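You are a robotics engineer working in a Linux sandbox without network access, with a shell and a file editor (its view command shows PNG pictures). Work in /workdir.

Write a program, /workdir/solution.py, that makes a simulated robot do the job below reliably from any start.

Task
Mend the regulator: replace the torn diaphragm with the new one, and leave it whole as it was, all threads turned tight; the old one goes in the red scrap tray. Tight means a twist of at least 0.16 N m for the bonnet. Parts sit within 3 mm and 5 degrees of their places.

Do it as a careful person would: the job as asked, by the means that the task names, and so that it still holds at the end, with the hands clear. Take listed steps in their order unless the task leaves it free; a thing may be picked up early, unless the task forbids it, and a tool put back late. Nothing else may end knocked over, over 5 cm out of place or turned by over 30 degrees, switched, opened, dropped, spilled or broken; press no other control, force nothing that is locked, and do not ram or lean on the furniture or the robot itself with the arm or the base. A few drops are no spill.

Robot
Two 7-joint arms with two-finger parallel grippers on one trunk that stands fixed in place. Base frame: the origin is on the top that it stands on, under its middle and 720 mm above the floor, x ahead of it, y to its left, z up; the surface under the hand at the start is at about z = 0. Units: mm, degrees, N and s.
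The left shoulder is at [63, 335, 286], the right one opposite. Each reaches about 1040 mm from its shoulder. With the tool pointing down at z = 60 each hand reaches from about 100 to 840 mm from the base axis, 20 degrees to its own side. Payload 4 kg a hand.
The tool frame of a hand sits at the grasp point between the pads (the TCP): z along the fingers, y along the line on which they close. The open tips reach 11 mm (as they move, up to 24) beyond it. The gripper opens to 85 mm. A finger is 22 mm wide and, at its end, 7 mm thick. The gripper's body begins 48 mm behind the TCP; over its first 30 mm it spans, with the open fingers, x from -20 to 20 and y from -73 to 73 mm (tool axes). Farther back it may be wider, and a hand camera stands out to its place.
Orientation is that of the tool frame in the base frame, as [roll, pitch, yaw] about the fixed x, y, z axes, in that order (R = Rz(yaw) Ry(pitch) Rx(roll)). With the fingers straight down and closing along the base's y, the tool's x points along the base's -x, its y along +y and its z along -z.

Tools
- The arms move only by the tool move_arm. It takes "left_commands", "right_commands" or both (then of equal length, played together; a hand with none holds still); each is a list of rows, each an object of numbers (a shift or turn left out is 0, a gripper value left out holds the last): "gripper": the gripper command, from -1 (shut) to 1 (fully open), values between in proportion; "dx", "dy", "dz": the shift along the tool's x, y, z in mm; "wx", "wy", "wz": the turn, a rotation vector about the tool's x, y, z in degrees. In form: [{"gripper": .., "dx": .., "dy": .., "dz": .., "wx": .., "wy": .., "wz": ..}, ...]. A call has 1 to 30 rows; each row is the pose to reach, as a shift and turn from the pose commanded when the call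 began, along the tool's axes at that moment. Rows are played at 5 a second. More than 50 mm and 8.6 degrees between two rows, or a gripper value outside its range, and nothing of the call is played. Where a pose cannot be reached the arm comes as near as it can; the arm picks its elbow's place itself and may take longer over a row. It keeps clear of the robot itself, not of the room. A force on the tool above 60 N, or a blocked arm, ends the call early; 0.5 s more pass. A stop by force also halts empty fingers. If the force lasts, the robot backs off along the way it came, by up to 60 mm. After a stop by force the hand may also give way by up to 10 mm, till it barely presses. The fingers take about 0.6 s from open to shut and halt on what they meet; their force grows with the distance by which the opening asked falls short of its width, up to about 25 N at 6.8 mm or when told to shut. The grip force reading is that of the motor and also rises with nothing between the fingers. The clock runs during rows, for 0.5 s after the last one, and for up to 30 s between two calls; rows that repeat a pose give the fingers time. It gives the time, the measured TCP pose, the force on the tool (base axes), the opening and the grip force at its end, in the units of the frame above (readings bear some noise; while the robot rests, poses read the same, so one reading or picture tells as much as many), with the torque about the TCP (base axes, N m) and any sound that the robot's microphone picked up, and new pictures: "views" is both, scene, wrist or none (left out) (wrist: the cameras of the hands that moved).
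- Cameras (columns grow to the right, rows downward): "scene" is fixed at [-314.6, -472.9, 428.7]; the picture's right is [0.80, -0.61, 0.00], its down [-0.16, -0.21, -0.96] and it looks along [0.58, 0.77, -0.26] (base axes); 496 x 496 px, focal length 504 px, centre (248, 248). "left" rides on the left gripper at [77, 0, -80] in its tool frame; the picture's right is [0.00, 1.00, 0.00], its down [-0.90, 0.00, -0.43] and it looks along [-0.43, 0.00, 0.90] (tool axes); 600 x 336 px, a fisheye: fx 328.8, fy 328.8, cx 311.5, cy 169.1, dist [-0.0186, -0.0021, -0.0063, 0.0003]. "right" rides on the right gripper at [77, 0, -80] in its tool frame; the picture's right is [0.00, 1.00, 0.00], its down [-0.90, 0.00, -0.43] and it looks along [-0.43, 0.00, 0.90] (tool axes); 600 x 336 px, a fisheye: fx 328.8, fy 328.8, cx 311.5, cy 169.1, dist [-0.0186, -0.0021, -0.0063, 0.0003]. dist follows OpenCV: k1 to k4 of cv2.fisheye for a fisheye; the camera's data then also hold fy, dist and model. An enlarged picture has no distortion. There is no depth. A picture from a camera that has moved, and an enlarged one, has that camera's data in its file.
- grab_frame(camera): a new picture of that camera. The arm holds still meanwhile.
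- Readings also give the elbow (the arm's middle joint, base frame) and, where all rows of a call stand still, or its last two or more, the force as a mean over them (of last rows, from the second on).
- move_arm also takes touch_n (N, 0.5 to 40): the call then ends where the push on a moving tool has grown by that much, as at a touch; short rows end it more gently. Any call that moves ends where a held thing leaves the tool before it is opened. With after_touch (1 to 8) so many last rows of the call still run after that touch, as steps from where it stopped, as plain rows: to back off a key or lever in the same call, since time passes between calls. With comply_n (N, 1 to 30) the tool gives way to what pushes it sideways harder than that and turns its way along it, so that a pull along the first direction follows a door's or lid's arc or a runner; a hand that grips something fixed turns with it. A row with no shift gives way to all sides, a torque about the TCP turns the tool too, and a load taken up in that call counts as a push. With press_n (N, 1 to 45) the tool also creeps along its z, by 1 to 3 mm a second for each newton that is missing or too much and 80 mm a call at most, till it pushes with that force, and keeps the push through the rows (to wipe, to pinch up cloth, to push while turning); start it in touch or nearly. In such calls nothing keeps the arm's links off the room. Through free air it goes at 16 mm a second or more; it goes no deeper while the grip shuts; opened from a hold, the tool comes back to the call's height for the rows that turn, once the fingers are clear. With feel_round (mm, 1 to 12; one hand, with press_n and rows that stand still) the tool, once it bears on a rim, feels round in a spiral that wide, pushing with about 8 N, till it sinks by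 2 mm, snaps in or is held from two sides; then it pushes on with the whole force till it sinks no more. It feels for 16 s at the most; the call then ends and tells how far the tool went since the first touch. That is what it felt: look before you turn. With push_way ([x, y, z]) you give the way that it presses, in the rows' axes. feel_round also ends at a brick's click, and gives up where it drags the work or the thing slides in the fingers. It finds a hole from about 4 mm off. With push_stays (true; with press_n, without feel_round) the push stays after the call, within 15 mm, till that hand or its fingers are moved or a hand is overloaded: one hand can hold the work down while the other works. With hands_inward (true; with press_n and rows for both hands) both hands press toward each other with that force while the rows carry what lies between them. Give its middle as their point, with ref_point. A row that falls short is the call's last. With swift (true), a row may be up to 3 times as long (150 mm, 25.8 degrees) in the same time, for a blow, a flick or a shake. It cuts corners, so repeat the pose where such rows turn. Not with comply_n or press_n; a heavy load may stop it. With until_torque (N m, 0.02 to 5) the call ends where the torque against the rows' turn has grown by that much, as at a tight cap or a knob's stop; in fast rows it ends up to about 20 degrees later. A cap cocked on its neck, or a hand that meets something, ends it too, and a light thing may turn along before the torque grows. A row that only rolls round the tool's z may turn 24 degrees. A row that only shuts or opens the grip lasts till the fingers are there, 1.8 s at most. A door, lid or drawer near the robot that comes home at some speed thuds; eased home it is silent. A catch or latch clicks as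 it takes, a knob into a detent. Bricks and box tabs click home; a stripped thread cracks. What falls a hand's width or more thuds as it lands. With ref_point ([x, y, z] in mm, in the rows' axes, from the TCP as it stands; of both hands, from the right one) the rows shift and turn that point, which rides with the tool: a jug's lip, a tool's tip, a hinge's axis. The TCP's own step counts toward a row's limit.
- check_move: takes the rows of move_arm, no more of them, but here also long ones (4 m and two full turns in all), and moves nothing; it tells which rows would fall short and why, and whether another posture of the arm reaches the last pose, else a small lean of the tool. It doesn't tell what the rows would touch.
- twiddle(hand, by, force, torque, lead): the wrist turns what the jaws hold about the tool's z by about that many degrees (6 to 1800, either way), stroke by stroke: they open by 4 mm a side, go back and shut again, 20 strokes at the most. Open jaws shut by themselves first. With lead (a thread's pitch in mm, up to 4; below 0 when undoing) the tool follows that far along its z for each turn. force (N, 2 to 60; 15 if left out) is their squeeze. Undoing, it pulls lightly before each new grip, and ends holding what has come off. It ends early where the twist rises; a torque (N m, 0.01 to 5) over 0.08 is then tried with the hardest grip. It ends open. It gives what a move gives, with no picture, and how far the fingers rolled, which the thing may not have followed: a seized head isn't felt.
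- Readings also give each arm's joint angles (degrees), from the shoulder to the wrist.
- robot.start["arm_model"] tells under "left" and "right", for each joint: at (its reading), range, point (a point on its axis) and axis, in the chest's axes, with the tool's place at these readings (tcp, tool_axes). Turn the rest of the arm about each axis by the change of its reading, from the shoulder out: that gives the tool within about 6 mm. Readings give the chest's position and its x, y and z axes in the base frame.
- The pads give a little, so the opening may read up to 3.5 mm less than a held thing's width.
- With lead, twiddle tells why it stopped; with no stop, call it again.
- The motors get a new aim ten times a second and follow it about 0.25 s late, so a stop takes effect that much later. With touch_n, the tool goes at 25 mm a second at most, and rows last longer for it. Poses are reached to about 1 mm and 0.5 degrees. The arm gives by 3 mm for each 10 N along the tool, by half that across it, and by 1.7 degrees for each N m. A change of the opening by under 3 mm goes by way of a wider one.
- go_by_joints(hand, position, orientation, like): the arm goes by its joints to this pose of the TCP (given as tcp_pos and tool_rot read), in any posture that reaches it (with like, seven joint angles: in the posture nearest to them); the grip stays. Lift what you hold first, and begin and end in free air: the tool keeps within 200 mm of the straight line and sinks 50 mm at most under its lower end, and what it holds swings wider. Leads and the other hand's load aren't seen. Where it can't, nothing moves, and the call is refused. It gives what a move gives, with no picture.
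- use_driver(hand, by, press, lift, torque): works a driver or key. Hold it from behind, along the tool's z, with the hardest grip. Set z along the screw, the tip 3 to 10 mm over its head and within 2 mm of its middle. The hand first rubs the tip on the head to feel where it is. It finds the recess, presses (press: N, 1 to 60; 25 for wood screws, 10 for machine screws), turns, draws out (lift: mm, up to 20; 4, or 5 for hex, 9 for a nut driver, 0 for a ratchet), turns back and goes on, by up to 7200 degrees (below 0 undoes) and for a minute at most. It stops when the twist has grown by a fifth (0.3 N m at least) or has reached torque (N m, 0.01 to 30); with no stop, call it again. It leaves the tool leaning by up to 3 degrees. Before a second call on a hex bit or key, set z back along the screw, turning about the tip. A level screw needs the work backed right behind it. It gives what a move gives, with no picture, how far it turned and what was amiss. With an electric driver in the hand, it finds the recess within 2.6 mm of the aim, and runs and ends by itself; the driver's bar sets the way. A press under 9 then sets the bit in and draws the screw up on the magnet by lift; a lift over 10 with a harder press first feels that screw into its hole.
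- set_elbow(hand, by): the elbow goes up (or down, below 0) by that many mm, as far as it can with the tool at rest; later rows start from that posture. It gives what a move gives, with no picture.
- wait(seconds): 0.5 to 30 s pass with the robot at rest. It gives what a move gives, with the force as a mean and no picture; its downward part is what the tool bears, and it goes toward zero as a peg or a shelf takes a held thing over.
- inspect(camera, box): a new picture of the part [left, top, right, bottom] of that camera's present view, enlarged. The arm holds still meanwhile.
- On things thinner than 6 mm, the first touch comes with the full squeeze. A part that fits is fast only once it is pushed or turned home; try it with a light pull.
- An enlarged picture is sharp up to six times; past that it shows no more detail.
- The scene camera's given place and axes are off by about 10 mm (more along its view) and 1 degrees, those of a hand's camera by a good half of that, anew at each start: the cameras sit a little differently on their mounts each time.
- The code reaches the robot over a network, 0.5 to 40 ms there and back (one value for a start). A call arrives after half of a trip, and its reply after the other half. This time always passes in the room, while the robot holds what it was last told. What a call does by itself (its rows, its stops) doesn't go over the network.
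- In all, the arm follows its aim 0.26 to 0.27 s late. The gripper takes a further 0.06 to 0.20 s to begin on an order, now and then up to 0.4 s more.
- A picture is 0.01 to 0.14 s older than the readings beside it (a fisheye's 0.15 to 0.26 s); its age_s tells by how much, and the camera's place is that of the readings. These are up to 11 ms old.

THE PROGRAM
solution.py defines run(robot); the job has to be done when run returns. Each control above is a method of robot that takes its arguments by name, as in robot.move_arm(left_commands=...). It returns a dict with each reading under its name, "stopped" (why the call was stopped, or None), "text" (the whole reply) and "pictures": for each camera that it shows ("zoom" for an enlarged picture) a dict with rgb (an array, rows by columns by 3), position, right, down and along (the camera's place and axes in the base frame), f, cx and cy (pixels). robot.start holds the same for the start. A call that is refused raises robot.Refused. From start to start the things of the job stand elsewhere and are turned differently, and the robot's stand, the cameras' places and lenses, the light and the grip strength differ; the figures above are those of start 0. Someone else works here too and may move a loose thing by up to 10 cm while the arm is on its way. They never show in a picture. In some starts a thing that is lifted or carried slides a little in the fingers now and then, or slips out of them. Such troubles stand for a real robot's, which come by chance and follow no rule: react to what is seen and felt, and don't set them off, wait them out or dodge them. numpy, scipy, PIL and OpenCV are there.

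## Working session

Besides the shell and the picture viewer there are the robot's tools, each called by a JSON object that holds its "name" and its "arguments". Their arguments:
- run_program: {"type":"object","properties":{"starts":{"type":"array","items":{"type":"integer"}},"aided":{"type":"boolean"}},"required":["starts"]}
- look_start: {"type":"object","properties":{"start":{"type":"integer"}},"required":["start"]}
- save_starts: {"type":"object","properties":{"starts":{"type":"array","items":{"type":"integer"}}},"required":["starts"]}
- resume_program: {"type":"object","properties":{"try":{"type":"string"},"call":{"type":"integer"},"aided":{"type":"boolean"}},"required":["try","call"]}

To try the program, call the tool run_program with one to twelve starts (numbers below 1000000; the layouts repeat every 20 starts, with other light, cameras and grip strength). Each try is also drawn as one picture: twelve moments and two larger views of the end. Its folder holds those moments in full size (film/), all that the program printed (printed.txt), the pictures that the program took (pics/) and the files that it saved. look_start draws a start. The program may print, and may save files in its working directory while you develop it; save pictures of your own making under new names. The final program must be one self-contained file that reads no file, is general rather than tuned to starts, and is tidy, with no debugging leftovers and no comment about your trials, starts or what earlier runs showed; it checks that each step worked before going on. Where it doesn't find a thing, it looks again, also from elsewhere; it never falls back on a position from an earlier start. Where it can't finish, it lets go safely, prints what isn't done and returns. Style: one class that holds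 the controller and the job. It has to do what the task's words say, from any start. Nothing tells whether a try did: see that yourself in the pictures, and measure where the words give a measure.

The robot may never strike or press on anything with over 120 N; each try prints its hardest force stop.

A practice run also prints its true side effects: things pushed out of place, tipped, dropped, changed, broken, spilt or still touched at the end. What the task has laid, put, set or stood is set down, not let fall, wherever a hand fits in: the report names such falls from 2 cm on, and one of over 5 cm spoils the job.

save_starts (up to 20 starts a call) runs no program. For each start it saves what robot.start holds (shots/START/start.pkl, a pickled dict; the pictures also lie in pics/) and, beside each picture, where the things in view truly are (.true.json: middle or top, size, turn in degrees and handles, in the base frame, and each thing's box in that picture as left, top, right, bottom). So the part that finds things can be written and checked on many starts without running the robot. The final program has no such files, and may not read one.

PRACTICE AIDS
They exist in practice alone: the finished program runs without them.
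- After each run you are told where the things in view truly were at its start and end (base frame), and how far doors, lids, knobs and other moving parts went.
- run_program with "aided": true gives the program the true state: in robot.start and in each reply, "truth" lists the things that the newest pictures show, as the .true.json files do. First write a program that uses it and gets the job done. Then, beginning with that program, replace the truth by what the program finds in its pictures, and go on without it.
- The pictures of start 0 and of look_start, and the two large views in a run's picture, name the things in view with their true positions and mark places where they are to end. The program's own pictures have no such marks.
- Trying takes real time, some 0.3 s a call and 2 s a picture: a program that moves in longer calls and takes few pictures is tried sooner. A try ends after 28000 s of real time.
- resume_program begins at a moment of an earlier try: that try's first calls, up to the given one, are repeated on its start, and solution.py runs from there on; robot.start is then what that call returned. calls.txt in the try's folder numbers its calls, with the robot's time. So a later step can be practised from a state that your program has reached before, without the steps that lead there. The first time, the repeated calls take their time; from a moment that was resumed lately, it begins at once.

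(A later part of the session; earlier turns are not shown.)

```bash
cd /workdir; sed -n 420,900p main.py
```

```text
        self.robot = robot
        self.reading = robot.start
        self.lens = robot.start['pictures']['right']
        tcp, axes = self.tool()
        self.lens_place = (np.array(self.lens['position']) - tcp) @ axes
        self.lens_axes = np.array([self.lens[key] for key in ('right', 'down', 'along')]) @ axes
        self.mount = np.zeros(6)        # the camera's shift and turn on its mount, in its own axes
        self.grey = np.full(3, 150.0)   # the colour of the mat in this light
        self.body = None                # x and y of the regulator's axis
        self.clutter = None
        self.poses = {}                 # by name: where each thing was last seen or left
        self.look_alikes = []           # where other things of the new diaphragm's colour and size stand
        self.lost = set()               # the names of the things that are no longer there
        self.shunned = []               # places and yaws at which the hand was blocked or saw nothing
        self.hold = None                # the part in the fingers, with its pose in the tool's frame

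    # ------------------------------------------------------------ the job

    def run(self):
        steps = [('find the regulator, the tray and the new diaphragm', self.survey),
                 ('unscrew the bonnet', self.unscrew),
                 ('set the bonnet aside', lambda: self.clear(BONNET)),
                 ('take the spring out', lambda: self.clear(SPRING)),
                 ('put the torn diaphragm in the scrap tray', self.scrap),
                 ('fit the new diaphragm, the spring and the bonnet', self.assemble),
                 ('tighten the bonnet', self.tighten)]
        for number, (_, step) in enumerate(steps):
            try:
                step()
            except Exception as trouble:
                print(f'Stopped: {trouble}. Not done: ' + '; '.join(name for name, _ in steps[number:]) + '.')
                break
        else:
            print('The regulator is mended.')
        self.withdraw()

    def survey(self):
        """Look over the table, and find the things of the job and the free room between them."""
        self.park_left_hand()
        shots = []
        for point, yaw in LOOKOUTS:
            shots.append(self.look_from(point, yaw))
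            if len(shots) >= 4 and self.find_regulator(shots):
                break
        else:
            raise RuntimeError('the regulator was not found')
        views = [self.view(shot) for shot in shots]
        self.clutter = clutter_map(views)
        for part, height in ((BONNET, TIGHT_FOOT), (SPRING, SPRING.seat), (TORN, TORN.seat)):
            self.poses[part.name] = placed([*self.body, height])
        for part in (TRAY, NEW):
            self.poses[part.name] = self.search(part, views)
        self.look_alikes = [point[:2] for point in crossings(views, NEW, 16)
                            if norm(point[:2] - self.poses[NEW.name].foot[:2]) > 2 * NEW.radius]

    def clear(self, part):
        """See to it that the part stands on the table, off the regulator."""
        for _ in range(ATTEMPTS):
            if not self.hold:
                pose = self.locate(part)
                if tilt_of(pose.axis) < 1 and pose.foot[2] < 1 and norm(pose.foot[:2] - self.body) > 70:
                    return
            if self.hold or self.pick(part):
                self.set_aside()
        raise RuntimeError(f'the {part.name} could not be set aside')

    def scrap(self):
        """Set the torn diaphragm down in the tray, and see that it lies there."""
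        taken = False
        for _ in range(ATTEMPTS):
            if not self.hold:
                if self.look_into_tray() and taken:
                    self.poses[TORN.name] = self.poses[TRAY.name]
                    return
                if not self.pick(TORN):
                    continue
            taken, tray = True, self.poses[TRAY.name].foot[:2]
            self.set_down(tray, TRAY_FLOOR, self.best_yaw([*tray, TRAY_FLOOR + TORN.grip], TORN.width + PLAY))
        raise RuntimeError('the torn diaphragm did not get into the tray')

    def assemble(self):
        """Build the stack from below; what a mishap has disturbed is taken off and fitted again."""
        stack, level = [NEW, SPRING, BONNET], 0
        for _ in range(3 * ATTEMPTS):
            if not self.pick(stack[level]):
                continue
            if self.install():
                level += 1
                if level == len(stack):
                    return
                continue
            self.clear(stack[level])
            while level and not self.seated(stack[level - 1]):
                level -= 1
                self.clear(stack[level])
        raise RuntimeError(f'the {stack[level].name} did not go into its seat')

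    # ------------------------------------------------------------ the thread

    def unscrew(self):
        """Loosen the bonnet, by its wider skirt if the neck slips, and turn it out."""
        self.approach_bonnet()
        for grip in (BONNET.grip, SKIRT_GRIP):
            self.grip_bonnet(TIGHT_FOOT, -90, grip)
            self.turn(-30, step=3)
            if abs(self.twist()) < 0.13:
                break
        else:
            raise RuntimeError('the bonnet does not come loose')
        self.spin_off(TIGHT_FOOT)

    def spin_off(self, height):
        """Turn the bonnet out, stroke by stroke, till a light pull lifts it."""
        for _ in range(14):
            self.hold = None
            self.grip_bonnet(height, -90)
            self.turn(-180)
            height += PITCH / 2
            if height >= BONNET.seat:
                height = BONNET.seat
                self.take_hold(BONNET, placed([*self.body, height]))
                if not self.nudge([0, 0, 12], step=2, touch_n=6) or not self.holding():
                    return
                self.relax()
        raise RuntimeError('the bonnet does not come off')

    def tighten(self):
        """Turn the seated bonnet in, stroke by stroke, and draw it tight."""
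        self.approach_bonnet()
        height, turned = BONNET.seat, 0
        for stroke in range(14):
            self.grip_bonnet(height, 90)
            if stroke == 0:
                self.nudge([0, 0, -1.5])
            start = self.yaw()
            stopped = self.turn(180, until_torque=0.15)
            turned += start - self.yaw()
            height = max(BONNET.seat - turned / 360 * PITCH, TIGHT_FOOT)
            if stopped and self.draw_tight(height):
                break
        else:
            raise RuntimeError('the bonnet does not get tight')
        self.open_fingers(BONNET.width + PLAY)
        self.check_bonnet_home(turned)

    def draw_tight(self, height):
        """Turn on in small steps till the twist is there; False if the bonnet still runs freely."""
        for grip in (BONNET.grip, SKIRT_GRIP):
            self.grip_bonnet(height, 20, grip)
            twists = []
            while len(twists) < 25 and sum(twist > 0.1 for twist in twists) < 8:
                self.turn(2, hold=1)
                twists.append(self.twist())
                if twists[-1] >= TIGHT_AIM:
                    break
            best = max(twists)
            if best >= TIGHT + 0.05:
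                print(f'The bonnet was tightened with {best:.2f} N m.')
                return True
            if best < 0.1:
                return False
        raise RuntimeError('the fingers slip on the bonnet before it is tight')

    def check_bonnet_home(self, turned):
        """A bonnet that has jammed on its way stands too high."""
        pose = self.poses[BONNET.name] = placed([*self.body, TIGHT_FOOT])
        views = []
        for twist in (30, -50):
            self.rise(TIGHT_FOOT + BONNET.height + HOVER)
            self.move(self.tool()[0], easy_yaw(self.body) + twist, hold=2)
            views.append(self.zoom(middle(BONNET, pose), 55))
        seen = fit_place(views, BONNET, pose, free_height=True)
        if seen.foot[2] > TIGHT_FOOT + 2.5:
            raise RuntimeError(f'the bonnet jammed {seen.foot[2] - TIGHT_FOOT:.0f} mm high after {turned:.0f} degrees')

    def approach_bonnet(self):
        if not self.approach(self.plan_grasp(BONNET)):
            raise RuntimeError('the hand does not get over the bonnet')

    def grip_bonnet(self, foot, twist, grip=BONNET.grip):
        """Let go, roll the wrist to the given twist and grip the bonnet on the body anew."""
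        gap = BONNET.width + PLAY if grip == BONNET.grip else 2 * BONNET.radius + 14
        self.open_fingers(max(gap, self.opening() + 12) if self.opening() > 55 else gap)
        target = np.array([*self.body, foot + grip])
        self.roll_to(easy_yaw(self.body) + twist)
        if self.tool()[0][2] > target[2] + 4 and self.nudge([0, 0, target[2] - self.tool()[0][2]], step=5, touch_n=6):
            raise RuntimeError('the fingers do not get round the bonnet')
        self.move(target, easy_yaw(self.body) + twist, hold=1)
        self.settle(target)
        self.close_fingers()
        if not BONNET.width - 4 < self.opening() < 2 * BONNET.radius + 3:
            raise RuntimeError('the bonnet is not between the fingers')

    def turn(self, angle, step=15, hold=0, **options):
        """Roll the tool along the thread; above 0 screws in."""
        count = int(np.ceil(abs(angle) / step))
        angles = [angle * min(k, count) / count for k in range(1, count + hold + 1)]
        return self.play([row((0, 0, a / 360 * PITCH), (0, 0, a)) for a in angles], **options)

    def roll_to(self, yaw):
        angle = self.yaw() - yaw
        count = int(np.ceil(abs(angle) / 23))
        if abs(angle) > 8:
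            self.play([row(turn=(0, 0, angle * k / count)) for k in range(1, count + 1)])

    def twist(self):
        """The torque about the vertical, as the mean of a few readings."""
        torques = [self.reading['right_torque'][2]]
        for _ in range(3):
            self.reading = self.robot.wait(seconds=0.5)
            torques.append(self.reading['right_torque'][2])
        return float(np.mean(torques))

    # ------------------------------------------------------------ picking up

    def pick(self, part):
        """One try at gripping the part where it is."""
        self.locate(part)
        grasp = self.plan_grasp(part)
        if self.approach(grasp) and self.grip(part, grasp):
            return True
        self.retreat(grasp.hover)
        return False

    def plan_grasp(self, part, keep=None):
        """The best way to grip the part as it was last seen, or the given way moved to that place."""
        grasps = ways_to_grip(part, self.poses[part.name])
        if keep:
            grasp = min(grasps, key=lambda grasp: difference(grasp, keep))
        else:
            clutter = self.obstacles(part)
            grasps.sort(key=lambda grasp: crowding(clutter, grasp.point, grasp.yaw, grasp.tilt, grasp.gap) + grasp.cost
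                        + 20 * sum(difference(grasp, failed) < 20 for failed in self.shunned))
            grasp = next((grasp for grasp in grasps
                          if self.reachable(grasp.point, grasp.yaw, grasp.tilt, grasp.way, grasp.gap)), None)
        if grasp is None:
            raise RuntimeError(f'the {part.name} is out of reach')
        self.poses[part.name] = grasp.pose
        return grasp

    def approach(self, grasp):
        """Bring the open hand over the part; False if something is in the way."""
        over = drawn_back(grasp.point, grasp.way, max(TRAVEL, grasp.hover))
        if norm(self.tool()[0][:2] - over[:2]) > 12 or abs(self.yaw() - grasp.yaw) > 15:
            self.rise(over[2])
            self.travel(overhead(over, np.clip(self.tool()[0][2], over[2], 310)), grasp.yaw, gap=grasp.gap)
        over[2] = np.clip(self.tool()[0][2], grasp.hover, over[2])
        self.move(over, grasp.yaw, gap=grasp.gap, hold=2)
        near = drawn_back(grasp.point, grasp.way, grasp.hover)
        if self.tool()[0][2] > near[2] + 3 or grasp.tilt:
            self.move(near, grasp.yaw, grasp.tilt, step=10, hold=2, touch_n=4)
        if norm(self.tool()[0] - near) > 8 or abs(self.yaw() - grasp.yaw) + abs(self.tilt() - grasp.tilt) > 6:
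            self.shunned.append(grasp)
            return False
        return True

    def grip(self, part, planned):
        """From over the part: see that it lies still, put the fingers round it, look again and shut them."""
        for _ in range(5):
            moved = self.measure(part)
            if moved is None or moved < 2.5:
                break
        if moved is None:
            self.shunned.append(planned)
            return False
        grasp = self.plan_grasp(part, keep=planned)
        if norm(grasp.point - planned.point) > 15:
            return False
        self.move(drawn_back(grasp.point, grasp.way, grasp.hover), grasp.yaw, grasp.tilt, hold=1)
        if not self.nudge(grasp.point - self.tool()[0], step=4, touch_n=4):
            self.settle(grasp.point)
        moved = self.measure(part) if norm(self.tool()[0] - grasp.point) < grasp.slack else None
        if moved is not None:
            if moved > grasp.slack:
                return False
            self.close_fingers()
            if abs(self.opening() - grasp.width) < 5:
                self.take_hold(part, self.poses[part.name], grasp.right_it)
                return True
            self.open_fingers(grasp.gap)
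            self.lost.add(part.name)
        self.shunned.append(grasp)
        return False

    def retreat(self, hover):
        """Leave a part by the way the hand came."""
        tcp, yaw, tilt = self.tool()[0], self.yaw(), self.tilt()
        for height, lean in ((hover, tilt), (TRAVEL, 0)):
            if tcp[2] < height - 1:
                self.move(drawn_back(tcp, way_back(yaw, tilt), height), yaw, lean)

    def take_hold(self, part, pose, right_it=True):
        """Note how the part lies in the shut fingers, and how the camera sees it there."""
        tcp, axes = self.tool()
        centre, axis = (middle(part, pose) - tcp) @ axes, pose.axis @ axes
        grasp = np.array([centre[0], centre[2], np.degrees(np.arctan2(axis[0], -axis[2]))])
        self.hold = Record(part=part, grasp=grasp, first=grasp, bias=np.zeros(3), right_it=right_it, tilt=self.tilt(),
                           by_ends=abs(axis[1]) > 0.7, askew=tilt_of(pose.axis) > 4 or abs(grasp[2]) > 4)
        seen = self.see_held()
        if seen is not None:
            self.hold.bias = seen - grasp

    def held_pose(self, tcp=None, axes=None, grasp=None, aside=0.0):
        """The pose of the held part for a pose of the tool, by default the present one."""
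        tcp, axes = self.tool() if tcp is None else (tcp, axes)
        x, z, lean = self.hold.grasp if grasp is None else grasp
        axis = axes[:, 1] if self.hold.by_ends else axes @ [np.sin(np.radians(lean)), 0, -np.cos(np.radians(lean))]
        return placed(tcp + axes @ [x, aside, z] - axis * self.hold.part.height / 2, axis)

    def see_held(self):
        """The place of the part's middle and its lean in the fingers as the picture shows them, or None."""
        part, (tcp, axes) = self.hold.part, self.tool()
        if part is TORN or self.hold.by_ends or abs(self.hold.first[2]) > 45:
            return None
        view = self.zoom(middle(part, self.held_pose()) + 4 * axes[:, 2], part.height / 3 + part.radius + 12)

        def grasp_at(values):
            shift = values[0] + np.radians(values[2]) * part.height / 6
            return self.hold.grasp + self.hold.bias + [shift, values[1], values[2]]

        def pose_at(values):
            return self.held_pose(tcp, axes, grasp_at(values), values[3])
        values = fit([view], part, pose_at, [3, 5, 8, 1], rounds=3)
        return grasp_at(values) if likeness(view, part, pose_at(values)) > 0.5 else None

    def holding(self):
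        """Whether the part is still in the fingers; if not, it counts as lost."""
        if self.hold and self.opening() < 5:
            self.poses[self.hold.part.name] = self.held_pose()
            self.lost.add(self.hold.part.name)
            self.hold = None
        return bool(self.hold)

    def check_hold(self):
        """Look whether the held part has slid; False if it is gone."""
        if not self.holding():
            return False
        hold, seen = self.hold, self.see_held()
        if seen is not None:
            change = seen - hold.bias - hold.first
            sight = hold.first[:2] - self.lens_place[[0, 2]]
            sideways = (change[0] * sight[1] - change[1] * sight[0]) / norm(sight)
            if abs(sideways) > 1.3 or norm(change[:2]) > 4 or abs(change[2]) > 6:
                hold.grasp, hold.askew = hold.first + change, True
        return True

    # ------------------------------------------------------------ carrying and putting down

    def station(self, xy, height, yaw, tilt):
        """The TCP that puts the held part over xy with its lowest point at the given height."""
        pose = self.held_pose(np.zeros(3), tool_axes(yaw, tilt))
        return np.array([*(xy - middle(self.hold.part, pose)[:2]), height - lowest(self.hold.part, pose)])

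    def held_height(self):
        return lowest(self.hold.part, self.held_pose())

    def upright_tilt(self):
        """The tool's tilt that rights the held part as far as the table allows, or lays it as it lay."""
        lean = self.hold.grasp[2] if self.hold.right_it else self.hold.tilt
        return float(np.clip(lean, -35, 65)) if abs(lean) > 1 else 0.0

    def lift(self):
        """Raise the held part clear of the regulator: one that leans is righted, a caught bonnet unscrewed."""
        part, pose = self.hold.part, self.held_pose()
        if 8 < tilt_of(pose.axis) < 50 and self.hold.right_it and self.held_height() < part.entry:
            xy = self.body if norm(pose.foot[:2] - self.body) < 15 else pose.foot[:2]
            tilt = self.upright_tilt()
            self.move(self.station(xy, pose.foot[2] + 16, self.yaw(), tilt), self.yaw(), tilt, step=3, touch_n=12)
        if self.holding() and self.held_height() < part.carry - 20:
            if self.nudge([0, 0, 20], step=5, touch_n=12) and self.holding():
                self.relax()
                if part is BONNET and norm(pose.foot - [*self.body, part.seat]) < 8:
                    self.spin_off(part.seat)
                else:
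                    self.let_go(self.tool()[0][2] + HOVER)
                    self.lost.add(part.name)
        for way in [UP] + 3 * [way_back(self.yaw(), self.tilt())]:
            if self.holding() and self.held_height() < part.carry - 4:
                self.move(self.tool()[0] + way * (part.carry - self.held_height()), step=CARRY_STEP, hold=2)
                self.check_hold()
        return self.holding()

    def carry(self, xy, height, yaw):
        """Take the held part over xy and lower it by touch to the given height."""
        if not self.lift():
            return False
        arrived = self.travel(self.station(xy, self.hold.part.carry, yaw, 0), yaw, step=CARRY_STEP, hold=2)
        if not self.check_hold() or not arrived:
            return False
        tilt = self.upright_tilt()
        self.move(self.station(xy, self.hold.part.carry, yaw, tilt), yaw, tilt, step=CARRY_STEP, hold=1)
        if self.holding():
            self.nudge([0, 0, height - self.held_height()], step=5, hold=2, touch_n=4)
        return self.check_hold()

    def set_aside(self):
        """Stand the held part on a free spot near the regulator."""
        spot, yaw = self.free_spot()
        return self.set_down(spot, 0, yaw)

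    def set_down(self, xy, floor, yaw):
        """Put the held part on the surface at the given height; whether it is seen there afterwards."""
        part = self.hold.part
        if not self.carry(xy, floor + 18, yaw):
            return False
        if self.held_height() < floor + 24:
            tilt = self.upright_tilt()
            self.move(self.station(xy, floor + 12, yaw, tilt), yaw, tilt, step=6, touch_n=3)
            if self.holding() and self.held_height() > floor + 4:
                self.lower(self.held_height() - floor + 8)
        if not self.holding():
            return False
        if self.held_height() > floor + 18:
            self.clutter[within(xy, 30)] = 1
            return False
        pose = self.held_pose()
        if tilt_of(pose.axis) < 45:
            pose = placed([*pose.foot[:2], floor])
        self.poses[part.name] = pose
        self.let_go(floor + part.height + HOVER)
        return self.measure(part) is not None

    def lower(self, depth):
        """Go down till the held part touches, beyond the expected depth if need be."""
        for shift in (depth, 25, 25):
            if self.nudge([0, 0, -shift], step=1.6, touch_n=2.5):
                return

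    def install(self):
        """Put the held part into its seat in the body; False if it isn't there afterwards."""
        part, yaw = self.hold.part, easy_yaw(self.body)
        if not self.lift() or self.hold.askew or not self.carry(self.body, part.entry + 8, yaw) or self.hold.askew:
            return False
        for _ in range(3):
            height = min(self.held_height() + 2, part.entry + 4)
            self.settle([*self.body, height], self.held_pose)
            self.nudge([0, 0, part.seat - 4 - height], step=1.5, touch_n=5)
            if not self.holding():
                return False
            if self.held_pose().foot[2] < part.seat + 1.2:
                break
        else:
            self.play([row()] * 3, press_n=10, feel_round=3)
            self.relax()
            if not self.holding() or self.held_pose().foot[2] > part.seat + 1.5:
                return False
            self.settle([*self.body, self.held_pose().foot[2]], self.held_pose)
        self.let_go(part.seat + part.height + HOVER)
        return self.seated(part)

    def let_go(self, height):
        self.relax()
        self.open_fingers(self.opening() + PLAY)
        self.hold = None
        self.rise(height)
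        self.move(self.tool()[0], tilt=0, hold=2)

    def obstacles(self, part):
        """The clutter map with the other loose things where they are now; tall things count more."""
        clutter = self.clutter.copy()
        clutter[within(self.body, 62)] = 1
        for other in (TRAY, NEW, TORN, SPRING, BONNET):
            if other is not part:
                place = middle(other, self.poses[other.name])
                clutter[within(place, other.radius + 3)] = 5 if other is BONNET else 1
        clutter[within(self.body, 36)] = 5
        return clutter

    def free_spot(self):
        """A bare place near the regulator, and the yaw at which the hand has most room there."""
        part, tilt = self.hold.part, self.upright_tilt()
        clutter = self.obstacles(part)
        room = cv2.distanceTransform((clutter < 0.3).astype(np.uint8), cv2.DIST_L2, 5) * CELL
        cost = (0.3 * norm(GROUND[..., :2] - self.body, axis=-1) - np.minimum(room, 60)
                + np.maximum(0, 170 - norm(GROUND, axis=-1)) + 1000 * (room < part.radius + 6)
                + np.maximum(0, norm(GROUND[..., :2] - SHOULDER[:2], axis=-1) - 560) / 2)
        twists = TWISTS if self.hold.right_it else [15, -15] if self.hold.by_ends else [105, -105]
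        options = []
        for _ in range(8):
            cell = np.unravel_index(np.argmin(cost), cost.shape)
            spot = GROUND[cell][:2]
```

```bash
cd /workdir; sed -n 900,1400p main.py
```

```text
            spot = GROUND[cell][:2]
            if cost[cell] > 500:
                break
            for yaw in easy_yaw(spot) + np.array(twists if tilt < 35 else range(-120, 121, 20)):
                point = self.station(spot, 0, yaw, tilt)
                total = cost[cell] / 5 + crowding(clutter, point, yaw, tilt, self.opening() + PLAY)
                options.append((total, spot, point, yaw))
            cost[within(spot, 35)] = 1000
        for _, spot, point, yaw in sorted(options, key=lambda option: option[0])[:40]:
            if self.reachable(point, yaw, tilt):
                return spot, yaw
        raise RuntimeError(f'there is no free place for the {part.name}')

    def best_yaw(self, point, gap):
        """The yaw at which the hand has most room at a point over the tray."""
        clutter = self.obstacles(TRAY)
        for yaw in sorted(easy_yaw(point) + np.array(TWISTS), key=lambda yaw: crowding(clutter, point, yaw, 0, gap)):
            if self.reachable(point, yaw, 0):
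                return yaw
        raise RuntimeError('the scrap tray is out of reach')

    # ------------------------------------------------------------ finding things

    def find_regulator(self, shots):
        """Find the bonnet in wide pictures, take the mat's colour beside it, and calibrate on it."""
        self.grey = np.median(np.concatenate([shot.picture['rgb'].reshape(-1, 3) for shot in shots]), axis=0)
        views = [self.view(shot) for shot in shots]
        for pose in self.candidates(BONNET, views)[:2]:
            ring = np.concatenate([pose.foot * [1, 1, 0] + np.c_[CIRCLE * r, np.zeros(len(CIRCLE))] for r in (76, 84)])
            colours = []
            for shot, view in zip(shots, views):
                for column, line in np.round(project(view, ring)).astype(int):
                    if 0 <= line < view.free.shape[0] and 0 <= column < view.free.shape[1] and view.free[line, column]:
                        colours.append(shot.picture['rgb'][line, column])
            self.grey = np.median(colours, axis=0)
            if self.calibrate(pose.foot[:2]):
                return True
        return False

    def calibrate(self, xy):
        """Find the camera's mount and the regulator's axis from views of the bonnet from all round."""
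        mark, shots = np.array([0, 0, 18.0]), []
        pose = placed([*xy, TIGHT_FOOT])
        self.mount = np.zeros(6)
        for (x, y, height), twist in CALIBRATION_POSES:
            yaw = easy_yaw(xy) + twist
            point = [*pose.foot[:2], height] + tool_axes(yaw) @ [x, y, 0]
            if not self.reachable(point, yaw, 0):
                return False
            self.travel(point, yaw, hold=3)
            shots.append(self.shoot(middle(BONNET, pose), 62))
            if len(shots) == 1:
                view = self.view(shots[0])
                seen = fit_place([view], BONNET, pose, free_height=True)
                if likeness(view, BONNET, seen) < 0.7 or abs(seen.foot[2] - TIGHT_FOOT) > 30:
                    return False
                pose = fit_place([view], BONNET, pose)

        def errors(values, sightings):
            self.mount = values[:6]
            terms = [values[:3] / 6, values[3:6] / 0.6]
            for shot, sighting in zip(shots, sightings):
                camera = self.camera(shot.picture)
                miss = camera.axes @ (np.r_[values[6:], TIGHT_FOOT] + mark - camera.position) - sighting
                far = norm(sighting)
                deep = miss @ sighting / far
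                terms.append([*(miss - deep * sighting / far) / 0.2, deep / far / 0.008])
            return np.concatenate(terms)

        for _ in range(2):
            sightings = []
            for shot in shots:
                view = self.view(shot)
                ray = (pose.foot + mark - view.position) / norm(pose.foot + mark - view.position)
                ways = np.vstack([across(ray), 3 * ray])
                values = fit([view], BONNET, lambda v: placed(pose.foot + v @ ways), [4, 4, 3], rounds=3)
                sightings.append(view.axes @ (pose.foot + values @ ways + mark - view.position))
            solution = least_squares(errors, np.r_[self.mount, pose.foot[:2]], args=(sightings,), loss='soft_l1')
            self.mount, pose = solution.x[:6], placed([*solution.x[6:], TIGHT_FOOT])
        if np.median(norm(solution.fun[6:].reshape(-1, 4), axis=1)) > 4:
            self.mount = np.zeros(6)
            return False
        self.body = pose.foot[:2]
        return True

    def candidates(self, part, views):
        """The places at which wide views from several lookouts may show the part, the likeliest first."""
        last, found = self.poses.get(part.name), []
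        miss = 30 if self.body is None else 16
        points = [point for point in crossings(views, part, miss) if self.may_be_at(part, point)]
        if last:
            points.sort(key=lambda point: norm(point[:2] - last.foot[:2]))
        for point in points[:12]:
            cuts = [cut_out(view, point, part.height / 2 + part.radius + 15) for view in views]
            cuts = [cut for cut in cuts if cut and evidence(cut, part.colour)[30:90, 30:90].max() > 0]
            if len(cuts) >= 2:
                pose = fit_place(cuts, part, placed(point - 0.3 * part.height * UP), free_height=True)
                pose.score = rating(cuts, part, pose)
                known = any(norm(pose.foot - other.foot) <= 12 for other in found)
                if pose.score > 0.25 and self.may_be_at(part, pose.foot) and not known:
                    found.append(pose)
        return sorted(found, key=lambda pose: (norm(pose.foot[:2] - last.foot[:2]) / 1000 if last else 0) - pose.score)

    def may_be_at(self, part, point):
        """Whether the part could reach to this point, resting on the table or on the regulator."""
        on_regulator = self.body is None or norm(point[:2] - self.body) < 75
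        return norm(point[:2]) < 620 and -45 < point[2] < (150 if on_regulator else part.height + 25)

    def views_round(self, point, radius):
        """Enlarged views of a place from up to three sides, from farther off where the arm has no room."""
        views = []
        for twist in (-60, 0, 60, -105, 105, -150, 150):
            yaw = easy_yaw(point) + twist
            for distance in (30, 130):
                outward = point[:2] + distance * tool_axes(yaw)[:2, 0] - SHOULDER[:2]
                place = overhead(SHOULDER[:2] + outward * min(1, 640 / norm(outward)), 300)
                if len(views) < 3 and self.reachable(place, yaw, 0):
                    self.rise(300)
                    self.travel(place, yaw, gap=85, hold=2)
                    views.append(self.zoom(point, radius))
                    break
        return views

    def examine(self, part, point):
        """The part's pose from close views of the place, or None if it isn't there."""
        radius = part.height / 2 + part.radius + 22
        views = self.views_round(point, radius)
        cuts = [cut for cut in (cut_out(view, point, radius) for view in views) if cut]
        if len(cuts) < 2:
            return None
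        pose = fit_place(views, part, placed(point - part.height / 2 * UP), free_height=True)
        if rating(views, part, pose) < 0.9:
            axes = [leaning(tilt, azimuth) for tilt in (35, 100) for azimuth in range(0, 360, 60)] + [-UP]
            rough = max((fit_pose(cuts, part, middle(part, pose), axis, rounds=1) for axis in axes),
                        key=lambda tried: overlap(cuts, part, tried))
            tilted = fit_pose(views, part, middle(part, rough), rough.axis)
            if tilt_of(tilted.axis) > 8 and rating(views, part, tilted) > rating(views, part, pose) + 0.03:
                pose = tilted
        ground = lowest(part, pose)
        if rating(views, part, pose) < 0.7 or ground < -8 or (ground > 14 and norm(pose.foot[:2] - self.body) > 100):
            return None
        if ground < 3.5:
            pose.foot[2] -= ground
        return pose

    def search(self, part, views=()):
        """Look for the part from one lookout after another, and closely at all that may be it."""
        last = self.poses.get(part.name)
        near = last.foot[:2] if last else self.body
        lookouts = sorted(LOOKOUTS, key=lambda lookout: norm(lookout[0][:2] - 90 * tool_axes(lookout[1])[:2, 0] - near))
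        views, examined = list(views), list(self.look_alikes)
        for number, (point, yaw) in enumerate(2 * lookouts):
            if number == len(lookouts):
                examined = []
            if number or not views:
                views.append(self.view(self.look_from(point, yaw)))
            for pose in self.candidates(part, views[-5:])[:3] if len(views) >= 3 else []:
                if part is TRAY and pose.score > 0.7:
                    return placed([*pose.foot[:2], 0])
                if part is not TRAY and all(norm(pose.foot[:2] - other) > 15 for other in examined):
                    examined.append(pose.foot[:2])
                    pose = self.examine(part, middle(part, pose))
                    if pose:
                        return pose
        raise RuntimeError(f'the {part.name} was not found')

    def locate(self, part):
        """Where the part is. A lost one is sought where it was, then all over, at last under the bonnet."""
        if part.name in self.lost:
            xy = middle(part, self.poses[part.name])[:2]
            below = middle(part, placed([*xy, part.seat if norm(xy - self.body) < 25 else 0]))
            pose = self.examine(part, below)
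            try:
                self.poses[part.name] = pose if pose and norm(middle(part, pose) - below) < 15 else self.search(part)
            except RuntimeError:
                if part is BONNET or not (self.pick(BONNET) and self.set_aside()):
                    raise
                self.poses[part.name] = self.search(part)
            self.lost.discard(part.name)
        return self.poses[part.name]

    def measure(self, part):
        """Look closely at the part; how far it is from where it was thought, or None if it isn't there."""
        old = self.poses[part.name]
        view = self.zoom(middle(part, old), part.height / 3 + part.radius + 12)
        if tilt_of(old.axis) < 1:
            new = fit_place([view], part, old)
        else:
            new = fit_pose([view], part, middle(part, old), old.axis, free_height=False)
        if likeness(view, part, new) < 0.55:
            self.lost.add(part.name)
            return None
        self.poses[part.name] = new
        self.lost.discard(part.name)
        return norm(middle(part, new) - middle(part, old))

    def seated(self, part):
        """Look whether the part sits in its seat in the body."""
        point = np.array([*self.body, part.seat + part.height + HOVER])
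        if norm(self.tool()[0] - point) > 8:
            self.rise(TRAVEL)
            self.travel([*self.body, TRAVEL], easy_yaw(self.body), gap=60)
            self.move(point, hold=2)
        self.poses[part.name] = placed([*self.body, part.seat])
        off = self.measure(part)
        if off is not None and off < 2.6:
            return True
        self.lost.add(part.name)
        return False

    def look_into_tray(self):
        """Make sure of the tray's place; whether something lies in it."""
        for _ in range(2):
            pose = self.poses[TRAY.name]
            yaw = self.best_yaw(overhead(pose.foot, TRAVEL), 85)
            self.rise(TRAVEL)
            self.travel(overhead(pose.foot, TRAVEL), yaw, gap=85, hold=2)
            view = cut_out(self.view(self.shoot()), middle(TRAY, pose), 100)
            pose = self.poses[TRAY.name] = fit_place([view], TRAY, pose)
            if likeness(view, TRAY, pose) > 0.5:
                return foreign_area(view, pose) > 350
            self.poses[TRAY.name] = self.search(TRAY)
        raise RuntimeError('the scrap tray is not to be seen')

    def look_from(self, point, yaw):
        self.rise(min(point[2], 330))
        self.travel(point, yaw, gap=85, hold=2)
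        return self.shoot()

    def shoot(self, point=None, radius=None):
        """A wide picture, or an enlarged one of what lies within the radius round the point."""
        tcp, axes = self.tool()
        if point is None:
            picture = self.robot.grab_frame(camera='right')['pictures']['right']
        else:
            turned = dict(zip(('right', 'down', 'along'), self.lens_axes @ axes.T))
            camera = self.camera({**self.lens, **turned, 'position': tcp + axes @ self.lens_place})
            size = np.array(self.lens['rgb'].shape[1::-1])
            half = np.clip(camera.f * radius / norm(point - camera.position), 40, size[1] / 2 - 1)
            pixel = np.clip(project(camera, point), half, size - half)
            box = [int(value) for value in (*(pixel - half), *(pixel + half))]
            picture = self.robot.inspect(camera='right', box=box)['pictures']['zoom']
        return Record(picture=picture, tcp=tcp, axes=axes, opening=self.opening(), point=point)

    def zoom(self, point, radius):
        return self.view(self.shoot(point, radius))

    def camera(self, picture):
        """The camera's lens and its true place for a picture."""
        axes = np.array([picture[key] for key in ('right', 'down', 'along')])
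        return Record(position=np.array(picture['position']) + self.mount[:3] @ axes,
                      axes=Rotation.from_rotvec(self.mount[3:], degrees=True).as_matrix() @ axes,
                      f=picture['f'], centre=np.array([picture['cx'], picture['cy']]),
                      dist=picture['dist'] if picture.get('model') == 'fisheye' else None)

    def view(self, shot):
        """A picture made ready for fitting: log colours relative to the mat, the fingers masked."""
        view, rgb = self.camera(shot.picture), np.asarray(shot.picture['rgb'], np.float32)
        if shot.point is not None:
            rgb = cv2.resize(rgb, None, fx=0.5, fy=0.5, interpolation=cv2.INTER_AREA)
            view.f, view.centre = view.f / 2, (view.centre - 0.5) / 2
        view.scale = view.f / (view.position[2] if shot.point is None else norm(shot.point - view.position))
        view.log = np.log((cv2.GaussianBlur(rgb, (0, 0), 0.6) / self.grey + 0.065) / 1.065).astype(np.float32)
        view.free, view.maps = np.ones(rgb.shape[:2], np.uint8), {}
        gap, tip = shot.opening / 2, tip_reach(shot.opening)
        links = [(12, [(gap - 0.5, -20), (gap + 9, -20), (gap - 0.5, tip + 1), (gap + 9, tip + 1)]),
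                 (14, [(gap + 5, -20), (gap + 24, -20), (gap + 5, tip - 8), (gap + 15, tip - 8)]),
                 (20, [(gap + 2, -48), (75, -48), (gap + 2, -14), (75, -14)])]
        for (half, corners), side in product(links, (-1, 1)):
            points = np.array([(x, side * y, z) for x in (-half, half) for y, z in corners])
            fill_hull(view.free, view, shot.tcp + points @ shot.axes.T, 0)
        return view

    # ------------------------------------------------------------ moving

    def tool(self, hand='right'):
        return (np.array(self.reading[f'{hand}_tcp_pos'], float),
                Rotation.from_euler('xyz', self.reading[f'{hand}_tool_rot'], degrees=True).as_matrix())

    def opening(self):
        return self.reading['right_opening']

    def yaw(self):
        """The hand's yaw, counted in the turn that the last joint is in."""
        tcp, axes = self.tool()
        rough = easy_yaw(tcp) + self.reading['right_joint angles'][-1]
        return rough + wrap(azimuth_of(axes[:, 1]) - 90 - rough)

    def tilt(self):
        axes = self.tool()[1]
        return np.degrees(np.arctan2(axes[2, 0], -axes[2, 2]))

    def play(self, rows, **options):
        """Play rows with the right hand; why they were stopped, or None."""
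        self.reading = self.robot.move_arm(right_commands=rows, **options)
        return self.reading['stopped']

    def row_to(self, pose, gap=None, skew=(0, 0, 0)):
        """The row that leads to a pose (x, y, z, yaw, tilt), the long way round if the yaw asks for it."""
        tcp, axes = self.tool()
        turn = Rotation.from_matrix(axes.T @ tool_axes(*pose[3:])) * Rotation.from_rotvec(skew)
        turn = turn.as_rotvec(degrees=True)
        if abs(self.yaw() - pose[3] - turn[2]) > 180:
            turn = turn * (1 - 360 / norm(turn))
        return row((pose[:3] - tcp) @ axes, turn, gap)

    def move(self, point, yaw=None, tilt=None, step=40, hold=0, gap=None, **options):
        """Go straight to a pose; a yaw or tilt that is left out stays as it is."""
        if tilt is None:
            tilt = 0 if yaw is not None or abs(self.tilt()) < 1.5 else self.tilt()
        goal = np.array([*point, self.yaw() if yaw is None else yaw, tilt])
        for _ in range(5):
            start = np.array([*self.tool()[0], self.yaw(), self.tilt()])
            way = goal - start
            skew = Rotation.from_matrix(tool_axes(*start[3:]).T @ self.tool()[1]).as_rotvec()
            count = int(np.ceil(max(1, norm(way[:3]) / step, (norm(way[3:]) + np.degrees(norm(skew))) / 7.5)))
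            shares = np.minimum(np.arange(1, count + hold + 1) / count, 1)[:22]
            rows = [self.row_to(start + share * way, gap, (1 - share) * skew) for share in shares]
            stopped = self.play(rows, **options)
            if stopped and (options or (self.hold and not self.holding())):
                return
            if stopped and 'left the tool' not in stopped:
                raise RuntimeError(f'the arm was stopped on its way ({stopped})')
            if not stopped and len(rows) == count + hold:
                return

    def travel(self, point, yaw, **options):
        """Go to an upright pose, round the robot itself if need be; whether the hand got there."""
        goal = np.array([*point, yaw, 0])
        for pose in [*(self.detour([goal], options.get('gap')) or []), goal]:
            self.move(pose[:3], *pose[3:], **options)
        return norm(self.tool()[0] - point) < 10

    def nudge(self, shift, step=10, hold=0, **options):
        """Shift the hand without turning it; why it was stopped, or None."""
        shift = np.asarray(shift, float) @ self.tool()[1]
        count = int(np.clip(np.ceil(norm(shift) / step), 1, 30 - hold))
        return self.play([row(shift * min(k, count) / count) for k in range(1, count + hold + 1)], **options)

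    def settle(self, target, pose=None):
        """Creep till the TCP, or the foot of the pose that the function gives, is at the target."""
        for _ in range(6):
            error = target - (pose().foot if pose else self.tool()[0])
            if norm(error[:2]) < 0.4 and abs(error[2]) < 0.8:
                return
            if self.nudge(error * (0.85 if norm(error) > 2 else 0.6), step=4, hold=1):
                return

    def relax(self):
        """Give way to a push or pull along the vertical."""
        force = self.reading['right_contact_force'][2]
        if abs(force) > 4:
            self.nudge([0, 0, 0.3 * (force - np.sign(force) * 2)], hold=1)

    def rise(self, height):
        tcp = self.tool()[0]
        point = overhead(tcp, height, self.yaw(), self.tilt())
        if tcp[2] < point[2] - 1:
            self.move(point)

    def open_fingers(self, gap):
        self.play([row(gap=gap)] * 2)

    def close_fingers(self):
        self.play([row(gap=0)] * 3)

    def detour(self, path, gap):
        """The poses by which the hand gets to a path and along it: none for the straight way, None for no way."""
        tcp, yaw, tilt = self.tool()[0], self.yaw(), self.tilt()
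        start = np.array([*tcp, yaw, tilt])
        if tcp[2] < min(path[0][2], TRAVEL) - 30:
            start = np.array([*drawn_back(tcp, way_back(yaw, tilt), TRAVEL), yaw, 0])
        for detour in ([], [in_the_open(start), in_the_open(path[0])]):
            poses = [start, *detour, *path]
            poses = [pose for first, second in zip(poses, poses[1:]) for pose in (first, (first + second) / 2)]
            rows = [self.row_to(pose, gap) for pose in [*poses, path[-1]]]
            if 'every row is in reach' in self.robot.check_move(right_commands=rows)['text']:
                return detour
        return None

    def reachable(self, point, yaw, tilt, way=UP, gap=None):
        """Whether the hand gets to the pose, travelling upright and tilting only on the given way down to it."""
        point = np.asarray(point, float)
        if fold(point, yaw, tilt) < ARM_FOLD or abs(yaw - easy_yaw(point)) > MAX_TWIST:
            return False
        path = [[*drawn_back(point, way, max(point[2], TRAVEL)), yaw, 0], [*point, yaw, tilt]]
        if tilt:
            path.insert(1, [*overhead(point + 60 * way, point[2] + 60, yaw, tilt), yaw, tilt])
        return self.detour(np.array(path), gap) is not None

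    def park_left_hand(self):
        """Lift the idle hand and take it out of the other's way."""
        for goal in ([*self.tool('left')[0][:2], LEFT_PARK[2]], LEFT_PARK):
            tcp, axes = self.tool('left')
            count = int(np.clip(np.ceil(norm(goal - tcp) / 40), 1, 30))
            rows = [row((goal - tcp) @ axes * k / count) for k in range(1, count + 1)]
            self.reading = self.robot.move_arm(left_commands=rows)
            if self.reading['stopped']:
                raise RuntimeError('the left arm could not be moved out of the way')

    def withdraw(self):
        """Set down what is still held, open the fingers and lift the hand clear."""
        try:
            if self.holding():
                self.move(self.tool()[0], tilt=0, touch_n=3)
            if self.holding():
                self.lower(self.held_height() + 8)
            self.relax()
            self.open_fingers(min(85, self.opening() + PLAY))
            self.hold = None
            self.rise(300)
        except (RuntimeError, self.robot.Refused) as trouble:
            print(f'The hand could not be drawn back: {trouble}.')


def run(robot):
    RegulatorJob(robot).run()
```

```bash
cd /workdir; cat show.py; echo ------; cat dbg.py; echo ------; cat awk1.py; echo -----; cat ev.py; ls runs/034_start3
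```

```text
import sys,re
skip=re.compile(r'^ *(#|> (see_held|check_hold|twist|measure|take_hold|plan_grasp|grip_bonnet|candidates|examine|approach|lift|let_go|free_spot|look_into_tray|seated|carry|travel|retreat|grip )|< (travel True|retreat|grip True|grip_bonnet|see_held|let_go|approach True|lift True|carry True|seated True))')
def quiet(l):
    m=re.search(r'err \[([^\]]*)\]',l)
    if m and re.search(r'< (check_hold True|measure \d|take_hold)',l):
        e=[abs(float(x)) for x in m.group(1).split()]
        return max(e)<1.6 and 'askew True' not in l
    return False
for r in sys.argv[1:]:
    print('=====',r)
    for l in open(f'runs/{r}/dbg.txt'):
        l=l.rstrip()
        if l.strip().startswith('#') and (("['" in l and 'TOUCH' not in l and 'torque grew' not in l) or 'press_n' in l or 'check ' in l): print(l[:260]); continue
        if not skip.match(l) and not quiet(l): print(re.sub(r' cpu \S+| age 0| az -?\d+','',l)[:200])
------


# ======================= DEBUG
import functools, pickle, time as _time
_LOG = open('dbg.txt', 'w')
_TN = {'bonnet': 'bonnet', 'spring': 'range spring', 'new diaphragm': 'diaphragm', 'torn diaphragm': 'torn diaphragm', 'scrap tray': 'red scrap tray'}
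np.set_printoptions(precision=1, suppress=True, linewidth=200)
class _Spy:
    def __init__(s, r):
        s._r = r; s.start = r.start; s.Refused = r.Refused; s.n = 0; s.truth = {}; s.depth = 0; s.pics = 0; s.hook = None
    def __getattr__(s, name):
        f = getattr(s._r, name)
        def g(**kw):
            if s.hook: kw = s.hook(name, kw) or kw
            rep = f(**kw); s.n += 1
            for t in rep.get('truth') or []: s.truth[t['name']] = dict(t, n=s.n)
            if name in ('move_arm', 'wait'):
                extra = [x[:160] for x in rep['text'].split('\n') if x and not x.startswith(('left_', 'right_', 'chest', 'clock', 'right joints', 'left joints', 'hardest', 'stops so'))]
                extra = ['TOUCH' if 'as was asked' in x else x for x in extra]
                rows = kw.get('right_commands') or []
                _LOG.write('  ' * s.depth + f"#{s.n} {name[:4]} n{len(rows)} { {k: v for k, v in kw.items() if 'commands' not in k} or ''} t{rep['clock']} {rep['right_tcp_pos']} {rep['right_tool_rot']} F{rep['right_contact_force']} T{rep['right_torque'][2]} op{rep['right_opening']} {extra or ''}\n")
            elif name in ('inspect', 'grab_frame'):
                s.pics += 1; _LOG.write('  ' * s.depth + f"#{s.n} {name} pic{s.pics}\n")
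            elif name == 'check_move' and 'every row' not in rep['text']:
                _LOG.write('  ' * s.depth + f"#{s.n} chk {rep['text'][29:150]!r}\n")
            _LOG.flush()
            return rep
        return g
def _fmt(v):
    if isinstance(v, Record):
        d = vars(v)
        if 'name' in d: return d['name']
        if 'foot' in d: return f"<{v.foot} tilt {tilt_of(v.axis):.0f} az {azimuth_of(v.axis):.0f}" + (f" s{v.score:.2f}>" if 'score' in d else '>')
        if 'point' in d and 'yaw' in d: return f"<grasp {v.point} twist {v.yaw - easy_yaw(v.point):.0f} w{v.width:.0f} tilt {v.tilt:.0f} {v.right_it}>"
        return '<rec>'
    if isinstance(v, (list, tuple)): return '[' + ' '.join(_fmt(x) for x in v) + ']'
    if isinstance(v, float): return f'{v:.2f}'
    return str(v)
def _wrap(name):
    f = getattr(RegulatorJob, name)
    @functools.wraps(f)
    def g(self, *a, **k):
        spy = self.robot; _LOG.write('  ' * spy.depth + f"> {name} {' '.join(_fmt(x) for x in a)}\n"); spy.depth += 1; t0 = _time.process_time()
        try: r = f(self, *a, **k)
        finally: spy.depth -= 1
        part = next((x for x in a if isinstance(x, Record) and hasattr(x, 'name')), None) or (self.hold.part if self.hold else None); more = ''
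        if part and name in ('measure', 'search', 'examine', 'see_held', 'check_hold', 'seated', 'take_hold'):
            t = spy.truth.get(_TN[part.name]); p = self.held_pose() if self.hold else r if name in ('search', 'examine') else self.poses.get(part.name)
            if p: more += f' pose {_fmt(p)}'
            if t and p and 'centre' in t: more += f" TRUE mid {t['centre']} tilt {t.get('tilt')} err {middle(part, p) - t['centre']} age {spy.n - t['n']}"
            if self.hold: more += f' grasp {self.hold.grasp} askew {self.hold.askew}'
        if name in ('measure', 'see_held', 'look_into_tray') and not (name == 'see_held' and part is TORN): more += f' LK {(part or TRAY).name.split()[0]} {_LAST[0]:.2f}'
        if name == 'examine': more += f' RT {_RT[0]:.2f}'
        if name == 'calibrate': more = f" mount {self.mount} body {self.body} grey {self.grey} TRUE {spy.truth.get('bonnet', {}).get('centre')}"
        _LOG.write('  ' * spy.depth + f"< {name} {_fmt(r)}{more} cpu {_time.process_time() - t0:.1f}\n"); _LOG.flush()
        return r
    setattr(RegulatorJob, name, g)
for _n in 'survey clear scrap assemble unscrew spin_off locate tighten draw_tight check_bonnet_home grip_bonnet twist pick plan_grasp approach grip retreat travel take_hold see_held check_hold lift carry set_down install let_go free_spot calibrate candidates examine search measure seated look_into_tray withdraw'.split():
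    if hasattr(RegulatorJob, _n): _wrap(_n)
_lk = likeness; _LAST = [0]
def likeness(v, part, pose):
    _LAST[0] = _lk(v, part, pose); return _LAST[0]
_rt = rating; _RT = [0]
def rating(v, part, pose):
    _RT[0] = _rt(v, part, pose); return _RT[0]
_dt = RegulatorJob.detour
def _detour(self, path, gap):
    r = _dt(self, path, gap)
    if r: _LOG.write('  ' * self.robot.depth + f'DETOUR to {path[-1]}\n')
    return r
RegulatorJob.detour = _detour
_fa = foreign_area
def foreign_area(v, t):
    a = _fa(v, t); _LOG.write(f'foreign area {a:.0f}\n'); return a
def run(robot):
    spy = _Spy(robot)
    if 'right' not in (robot.start.get('pictures') or {}) or robot.start['pictures']['right'].get('model') != 'fisheye':
        spy.start = dict(robot.wait(seconds=0.5)); spy.start['pictures'] = robot.grab_frame(camera='right')['pictures']
    job = RegulatorJob(spy)
    try: _SCRIPT(job, spy) if '_SCRIPT' in globals() else job.run()
    except Exception:
        import traceback; print(traceback.format_exc()[-1200:])
    print('calls', spy.n, 'pics', spy.pics, 'clock', job.reading['clock'])

def _state(job, mount, body, grey, **poses):
    job.mount, job.body, job.grey = np.array(mount), np.array(body), np.array(grey, float)
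    job.clutter = np.zeros(GROUND.shape[:2]); job.clutter[norm(GROUND, axis=-1) < 60] = 1; job.clutter[GROUND[..., 0] > 450] = 1; job.clutter[GROUND[..., 1] < -190] = 1
    for p, k in ((BONNET, 'b'), (SPRING, 's'), (NEW, 'n'), (TORN, 't'), (TRAY, 'y')): job.poses[p.name] = placed(poses[k])
def _tell(spy, *names, cams=('right', 'scene')):
    seen = {}
    for c in cams:
        for t in spy.grab_frame(camera=c).get('truth') or []: seen[t['name']] = t
    for n in names: print(n, {k: seen[n].get(k) for k in ('centre', 'tilt', 'yaw')} if n in seen else None)
------

def _SCRIPT(job, spy):
    rng = np.random.default_rng(int(abs(sum(spy.start['right_tcp_pos']) * 10)) + _SEED)
    job.survey(); job.unscrew(); job.clear(BONNET); job.clear(SPRING)
    def where(part):
        seen = {}
        for c in ('right', 'scene'):
            for t in spy.grab_frame(camera=c).get('truth') or []: seen[t['name']] = t
        t = seen.get(_TN[part.name]); return t and (t['centre'], t['tilt'])
    def say(msg): print(msg); _LOG.write(msg + '\n')
    for k in range(_N):
        part = [SPRING, NEW, NEW, BONNET][rng.integers(4)]
        job.shunned = []
        if not job.pick(part): continue
        room = cv2.distanceTransform((job.obstacles(part) < 0.3).astype(np.uint8), cv2.DIST_L2, 5) * CELL
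        found = None
        for _ in range(40):
            z = rng.random()
            if z < .4: a = np.radians(rng.uniform(-115, 115)); xy = rng.uniform(82, 130) * np.array([np.cos(a), np.sin(a)])
            elif z < .8: a = np.radians(rng.uniform(-120, 20)); xy = [60, 330] + rng.uniform(95, 170) * np.array([np.cos(a), np.sin(a)])
            elif z < .9: xy = rng.uniform([180, 300], [400, 390])
            else: a = np.radians(rng.uniform(0, 100)); xy = [60, -330] + rng.uniform(130, 230) * np.array([np.cos(a), np.sin(a)])
            if z >= .8 and room[tuple(np.round((xy - GROUND[0, 0, :2]) / CELL).astype(int))] < 30: continue
            if any(norm(job.poses[o.name].foot[:2] - xy) < o.radius + 55 for o in (BONNET, SPRING, NEW, TRAY) if o is not part): continue
            for _ in range(7):
                tilt = rng.choice([-33, 33]) if part is SPRING else rng.choice([0, -20, 20])
                yaw = easy_yaw(xy) + rng.uniform(-160, 160); P = job.station(xy, 10, yaw, tilt); way = way_back(yaw, tilt)
                if crowding(job.clutter, P, yaw, tilt, 40) < 40 and job.reachable(P, yaw, tilt, way): found = P, yaw, tilt, way; break
            if found: break
        if not found or not job.lift(): job.clear(part); continue
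        P, yaw, tilt, way = found
        job.rise(TRAVEL); job.travel(drawn_back(P, way, TRAVEL), yaw); job.move(drawn_back(P, way, P[2] + 50), yaw, tilt, step=12, touch_n=5)
        job.move(P, yaw, tilt, step=8, touch_n=4); job.open_fingers(job.opening() + 22); job.hold = None
        job.retreat(P[2] + 50); job.travel([*job.body, 250], easy_yaw(job.body), gap=85)
        t0 = job.reading['clock']; job.lost.add(part.name); job.poses[part.name] = placed([*job.body + (xy - job.body) * 0.45, 60])
        say(f'DROP {part.name} at {xy.round()} -> {where(part)}')
        try:
            job.clear(part)
            for _ in range(6):
                if norm(job.poses[part.name].foot[:2] - xy) < 55 and job.pick(part): job.set_aside(); job.clear(part)
            say(f"   ok {job.reading['clock'] - t0:.0f} s")
        except RuntimeError as e: say(f'   FAIL {e}'); break
    job.withdraw()
_N = 5; _SEED = 1
-----
import sys,re,glob
import numpy as np
for d in sorted(sum([glob.glob(f'runs/{a}_start*') for a in sys.argv[1:]],[]),key=lambda d:int(d.split('start')[1])):
    L=open(d+'/dbg.txt').read().split('\n'); ev=[]; part=None; ask=False; fm=0; step=''
    for l in L:
        t=l.strip()
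        if l.startswith('> '): step=l[2:].strip()
        m=re.match(r'> (pick|take_hold) (\w+)',t)
        if m: part=m.group(2); ask=False
        m=re.search(r' F\[([^\]]*)\]',t)
        if m: fm=max(fm,np.linalg.norm([float(x) for x in m.group(1).split(',')]))
        if 'left the tool' in t: ev.append(f'SLIP:{part}@{t.split()[0]}')
        if 'right hand out of reach' in t: ev.append('short'+t.split()[0])
        if 'press_n' in t: ev.append('feel')
        if 'sound' in t or 'thud' in t or 'heard' in t: ev.append('sound'+t.split()[0])
        if t.startswith('< check_hold') and 'askew True' in t and not ask: ask=True; ev.append(f'slide:{part}'+re.search(r'grasp (\[.*?\])',t).group(1).replace('  ',' '))
        if t.startswith('> search') and step!='survey': ev.append('search:'+t.split()[2])
        if t.startswith('< pick False'): ev.append('pickF:'+str(part))
        if t.startswith('< approach False'): ev.append('apprF')
        if t.startswith('< install False'): ev.append('instF:'+str(part))
        if t.startswith('< set_down False'): ev.append('setF:'+str(part))
        if t.startswith('> spin_off 56'): ev.append('respin')
        if t.startswith('DETOUR'): ev.append('detour')
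        if t.startswith('< travel False'): ev.append('travelF')
        if t.startswith('DROP'): ev.append(t[:22])
        m=re.search(r'err \[([^\]]*)\] age 0',t)
        if m and re.match(r'< (check_hold True|take_hold|seated True)',t):
            e=np.array([float(x) for x in m.group(1).split()])
            if abs(e).max()>4.5: ev.append(f'ERR{e.round().astype(int).tolist()}')
    lk={}
    for l in L:
        m=re.search(r'< (measure|see_held|look_into_tray) (\S+).* LK (\w+) ([\d.-]+)',l)
        if m and m[2]!='None': k=m[3][:2]+('h' if m[1]=='see_held' else ''); lk[k]=min(lk.get(k,1),float(m[4]))
        if m and m[2]=='None' and m[1]=='see_held' and float(m[4])<0.55: ev.append(f'unseen:{m[3]}{m[4]}')
    ev.append('| '+' '.join(f'{k}{v}' for k,v in lk.items() if v<0.78))
    print(d[5:],f'Fmax {fm:.0f}',' '.join(ev))
calls.txt
dbg.txt
film
film.png
pics
printed.txt
solution.py
```

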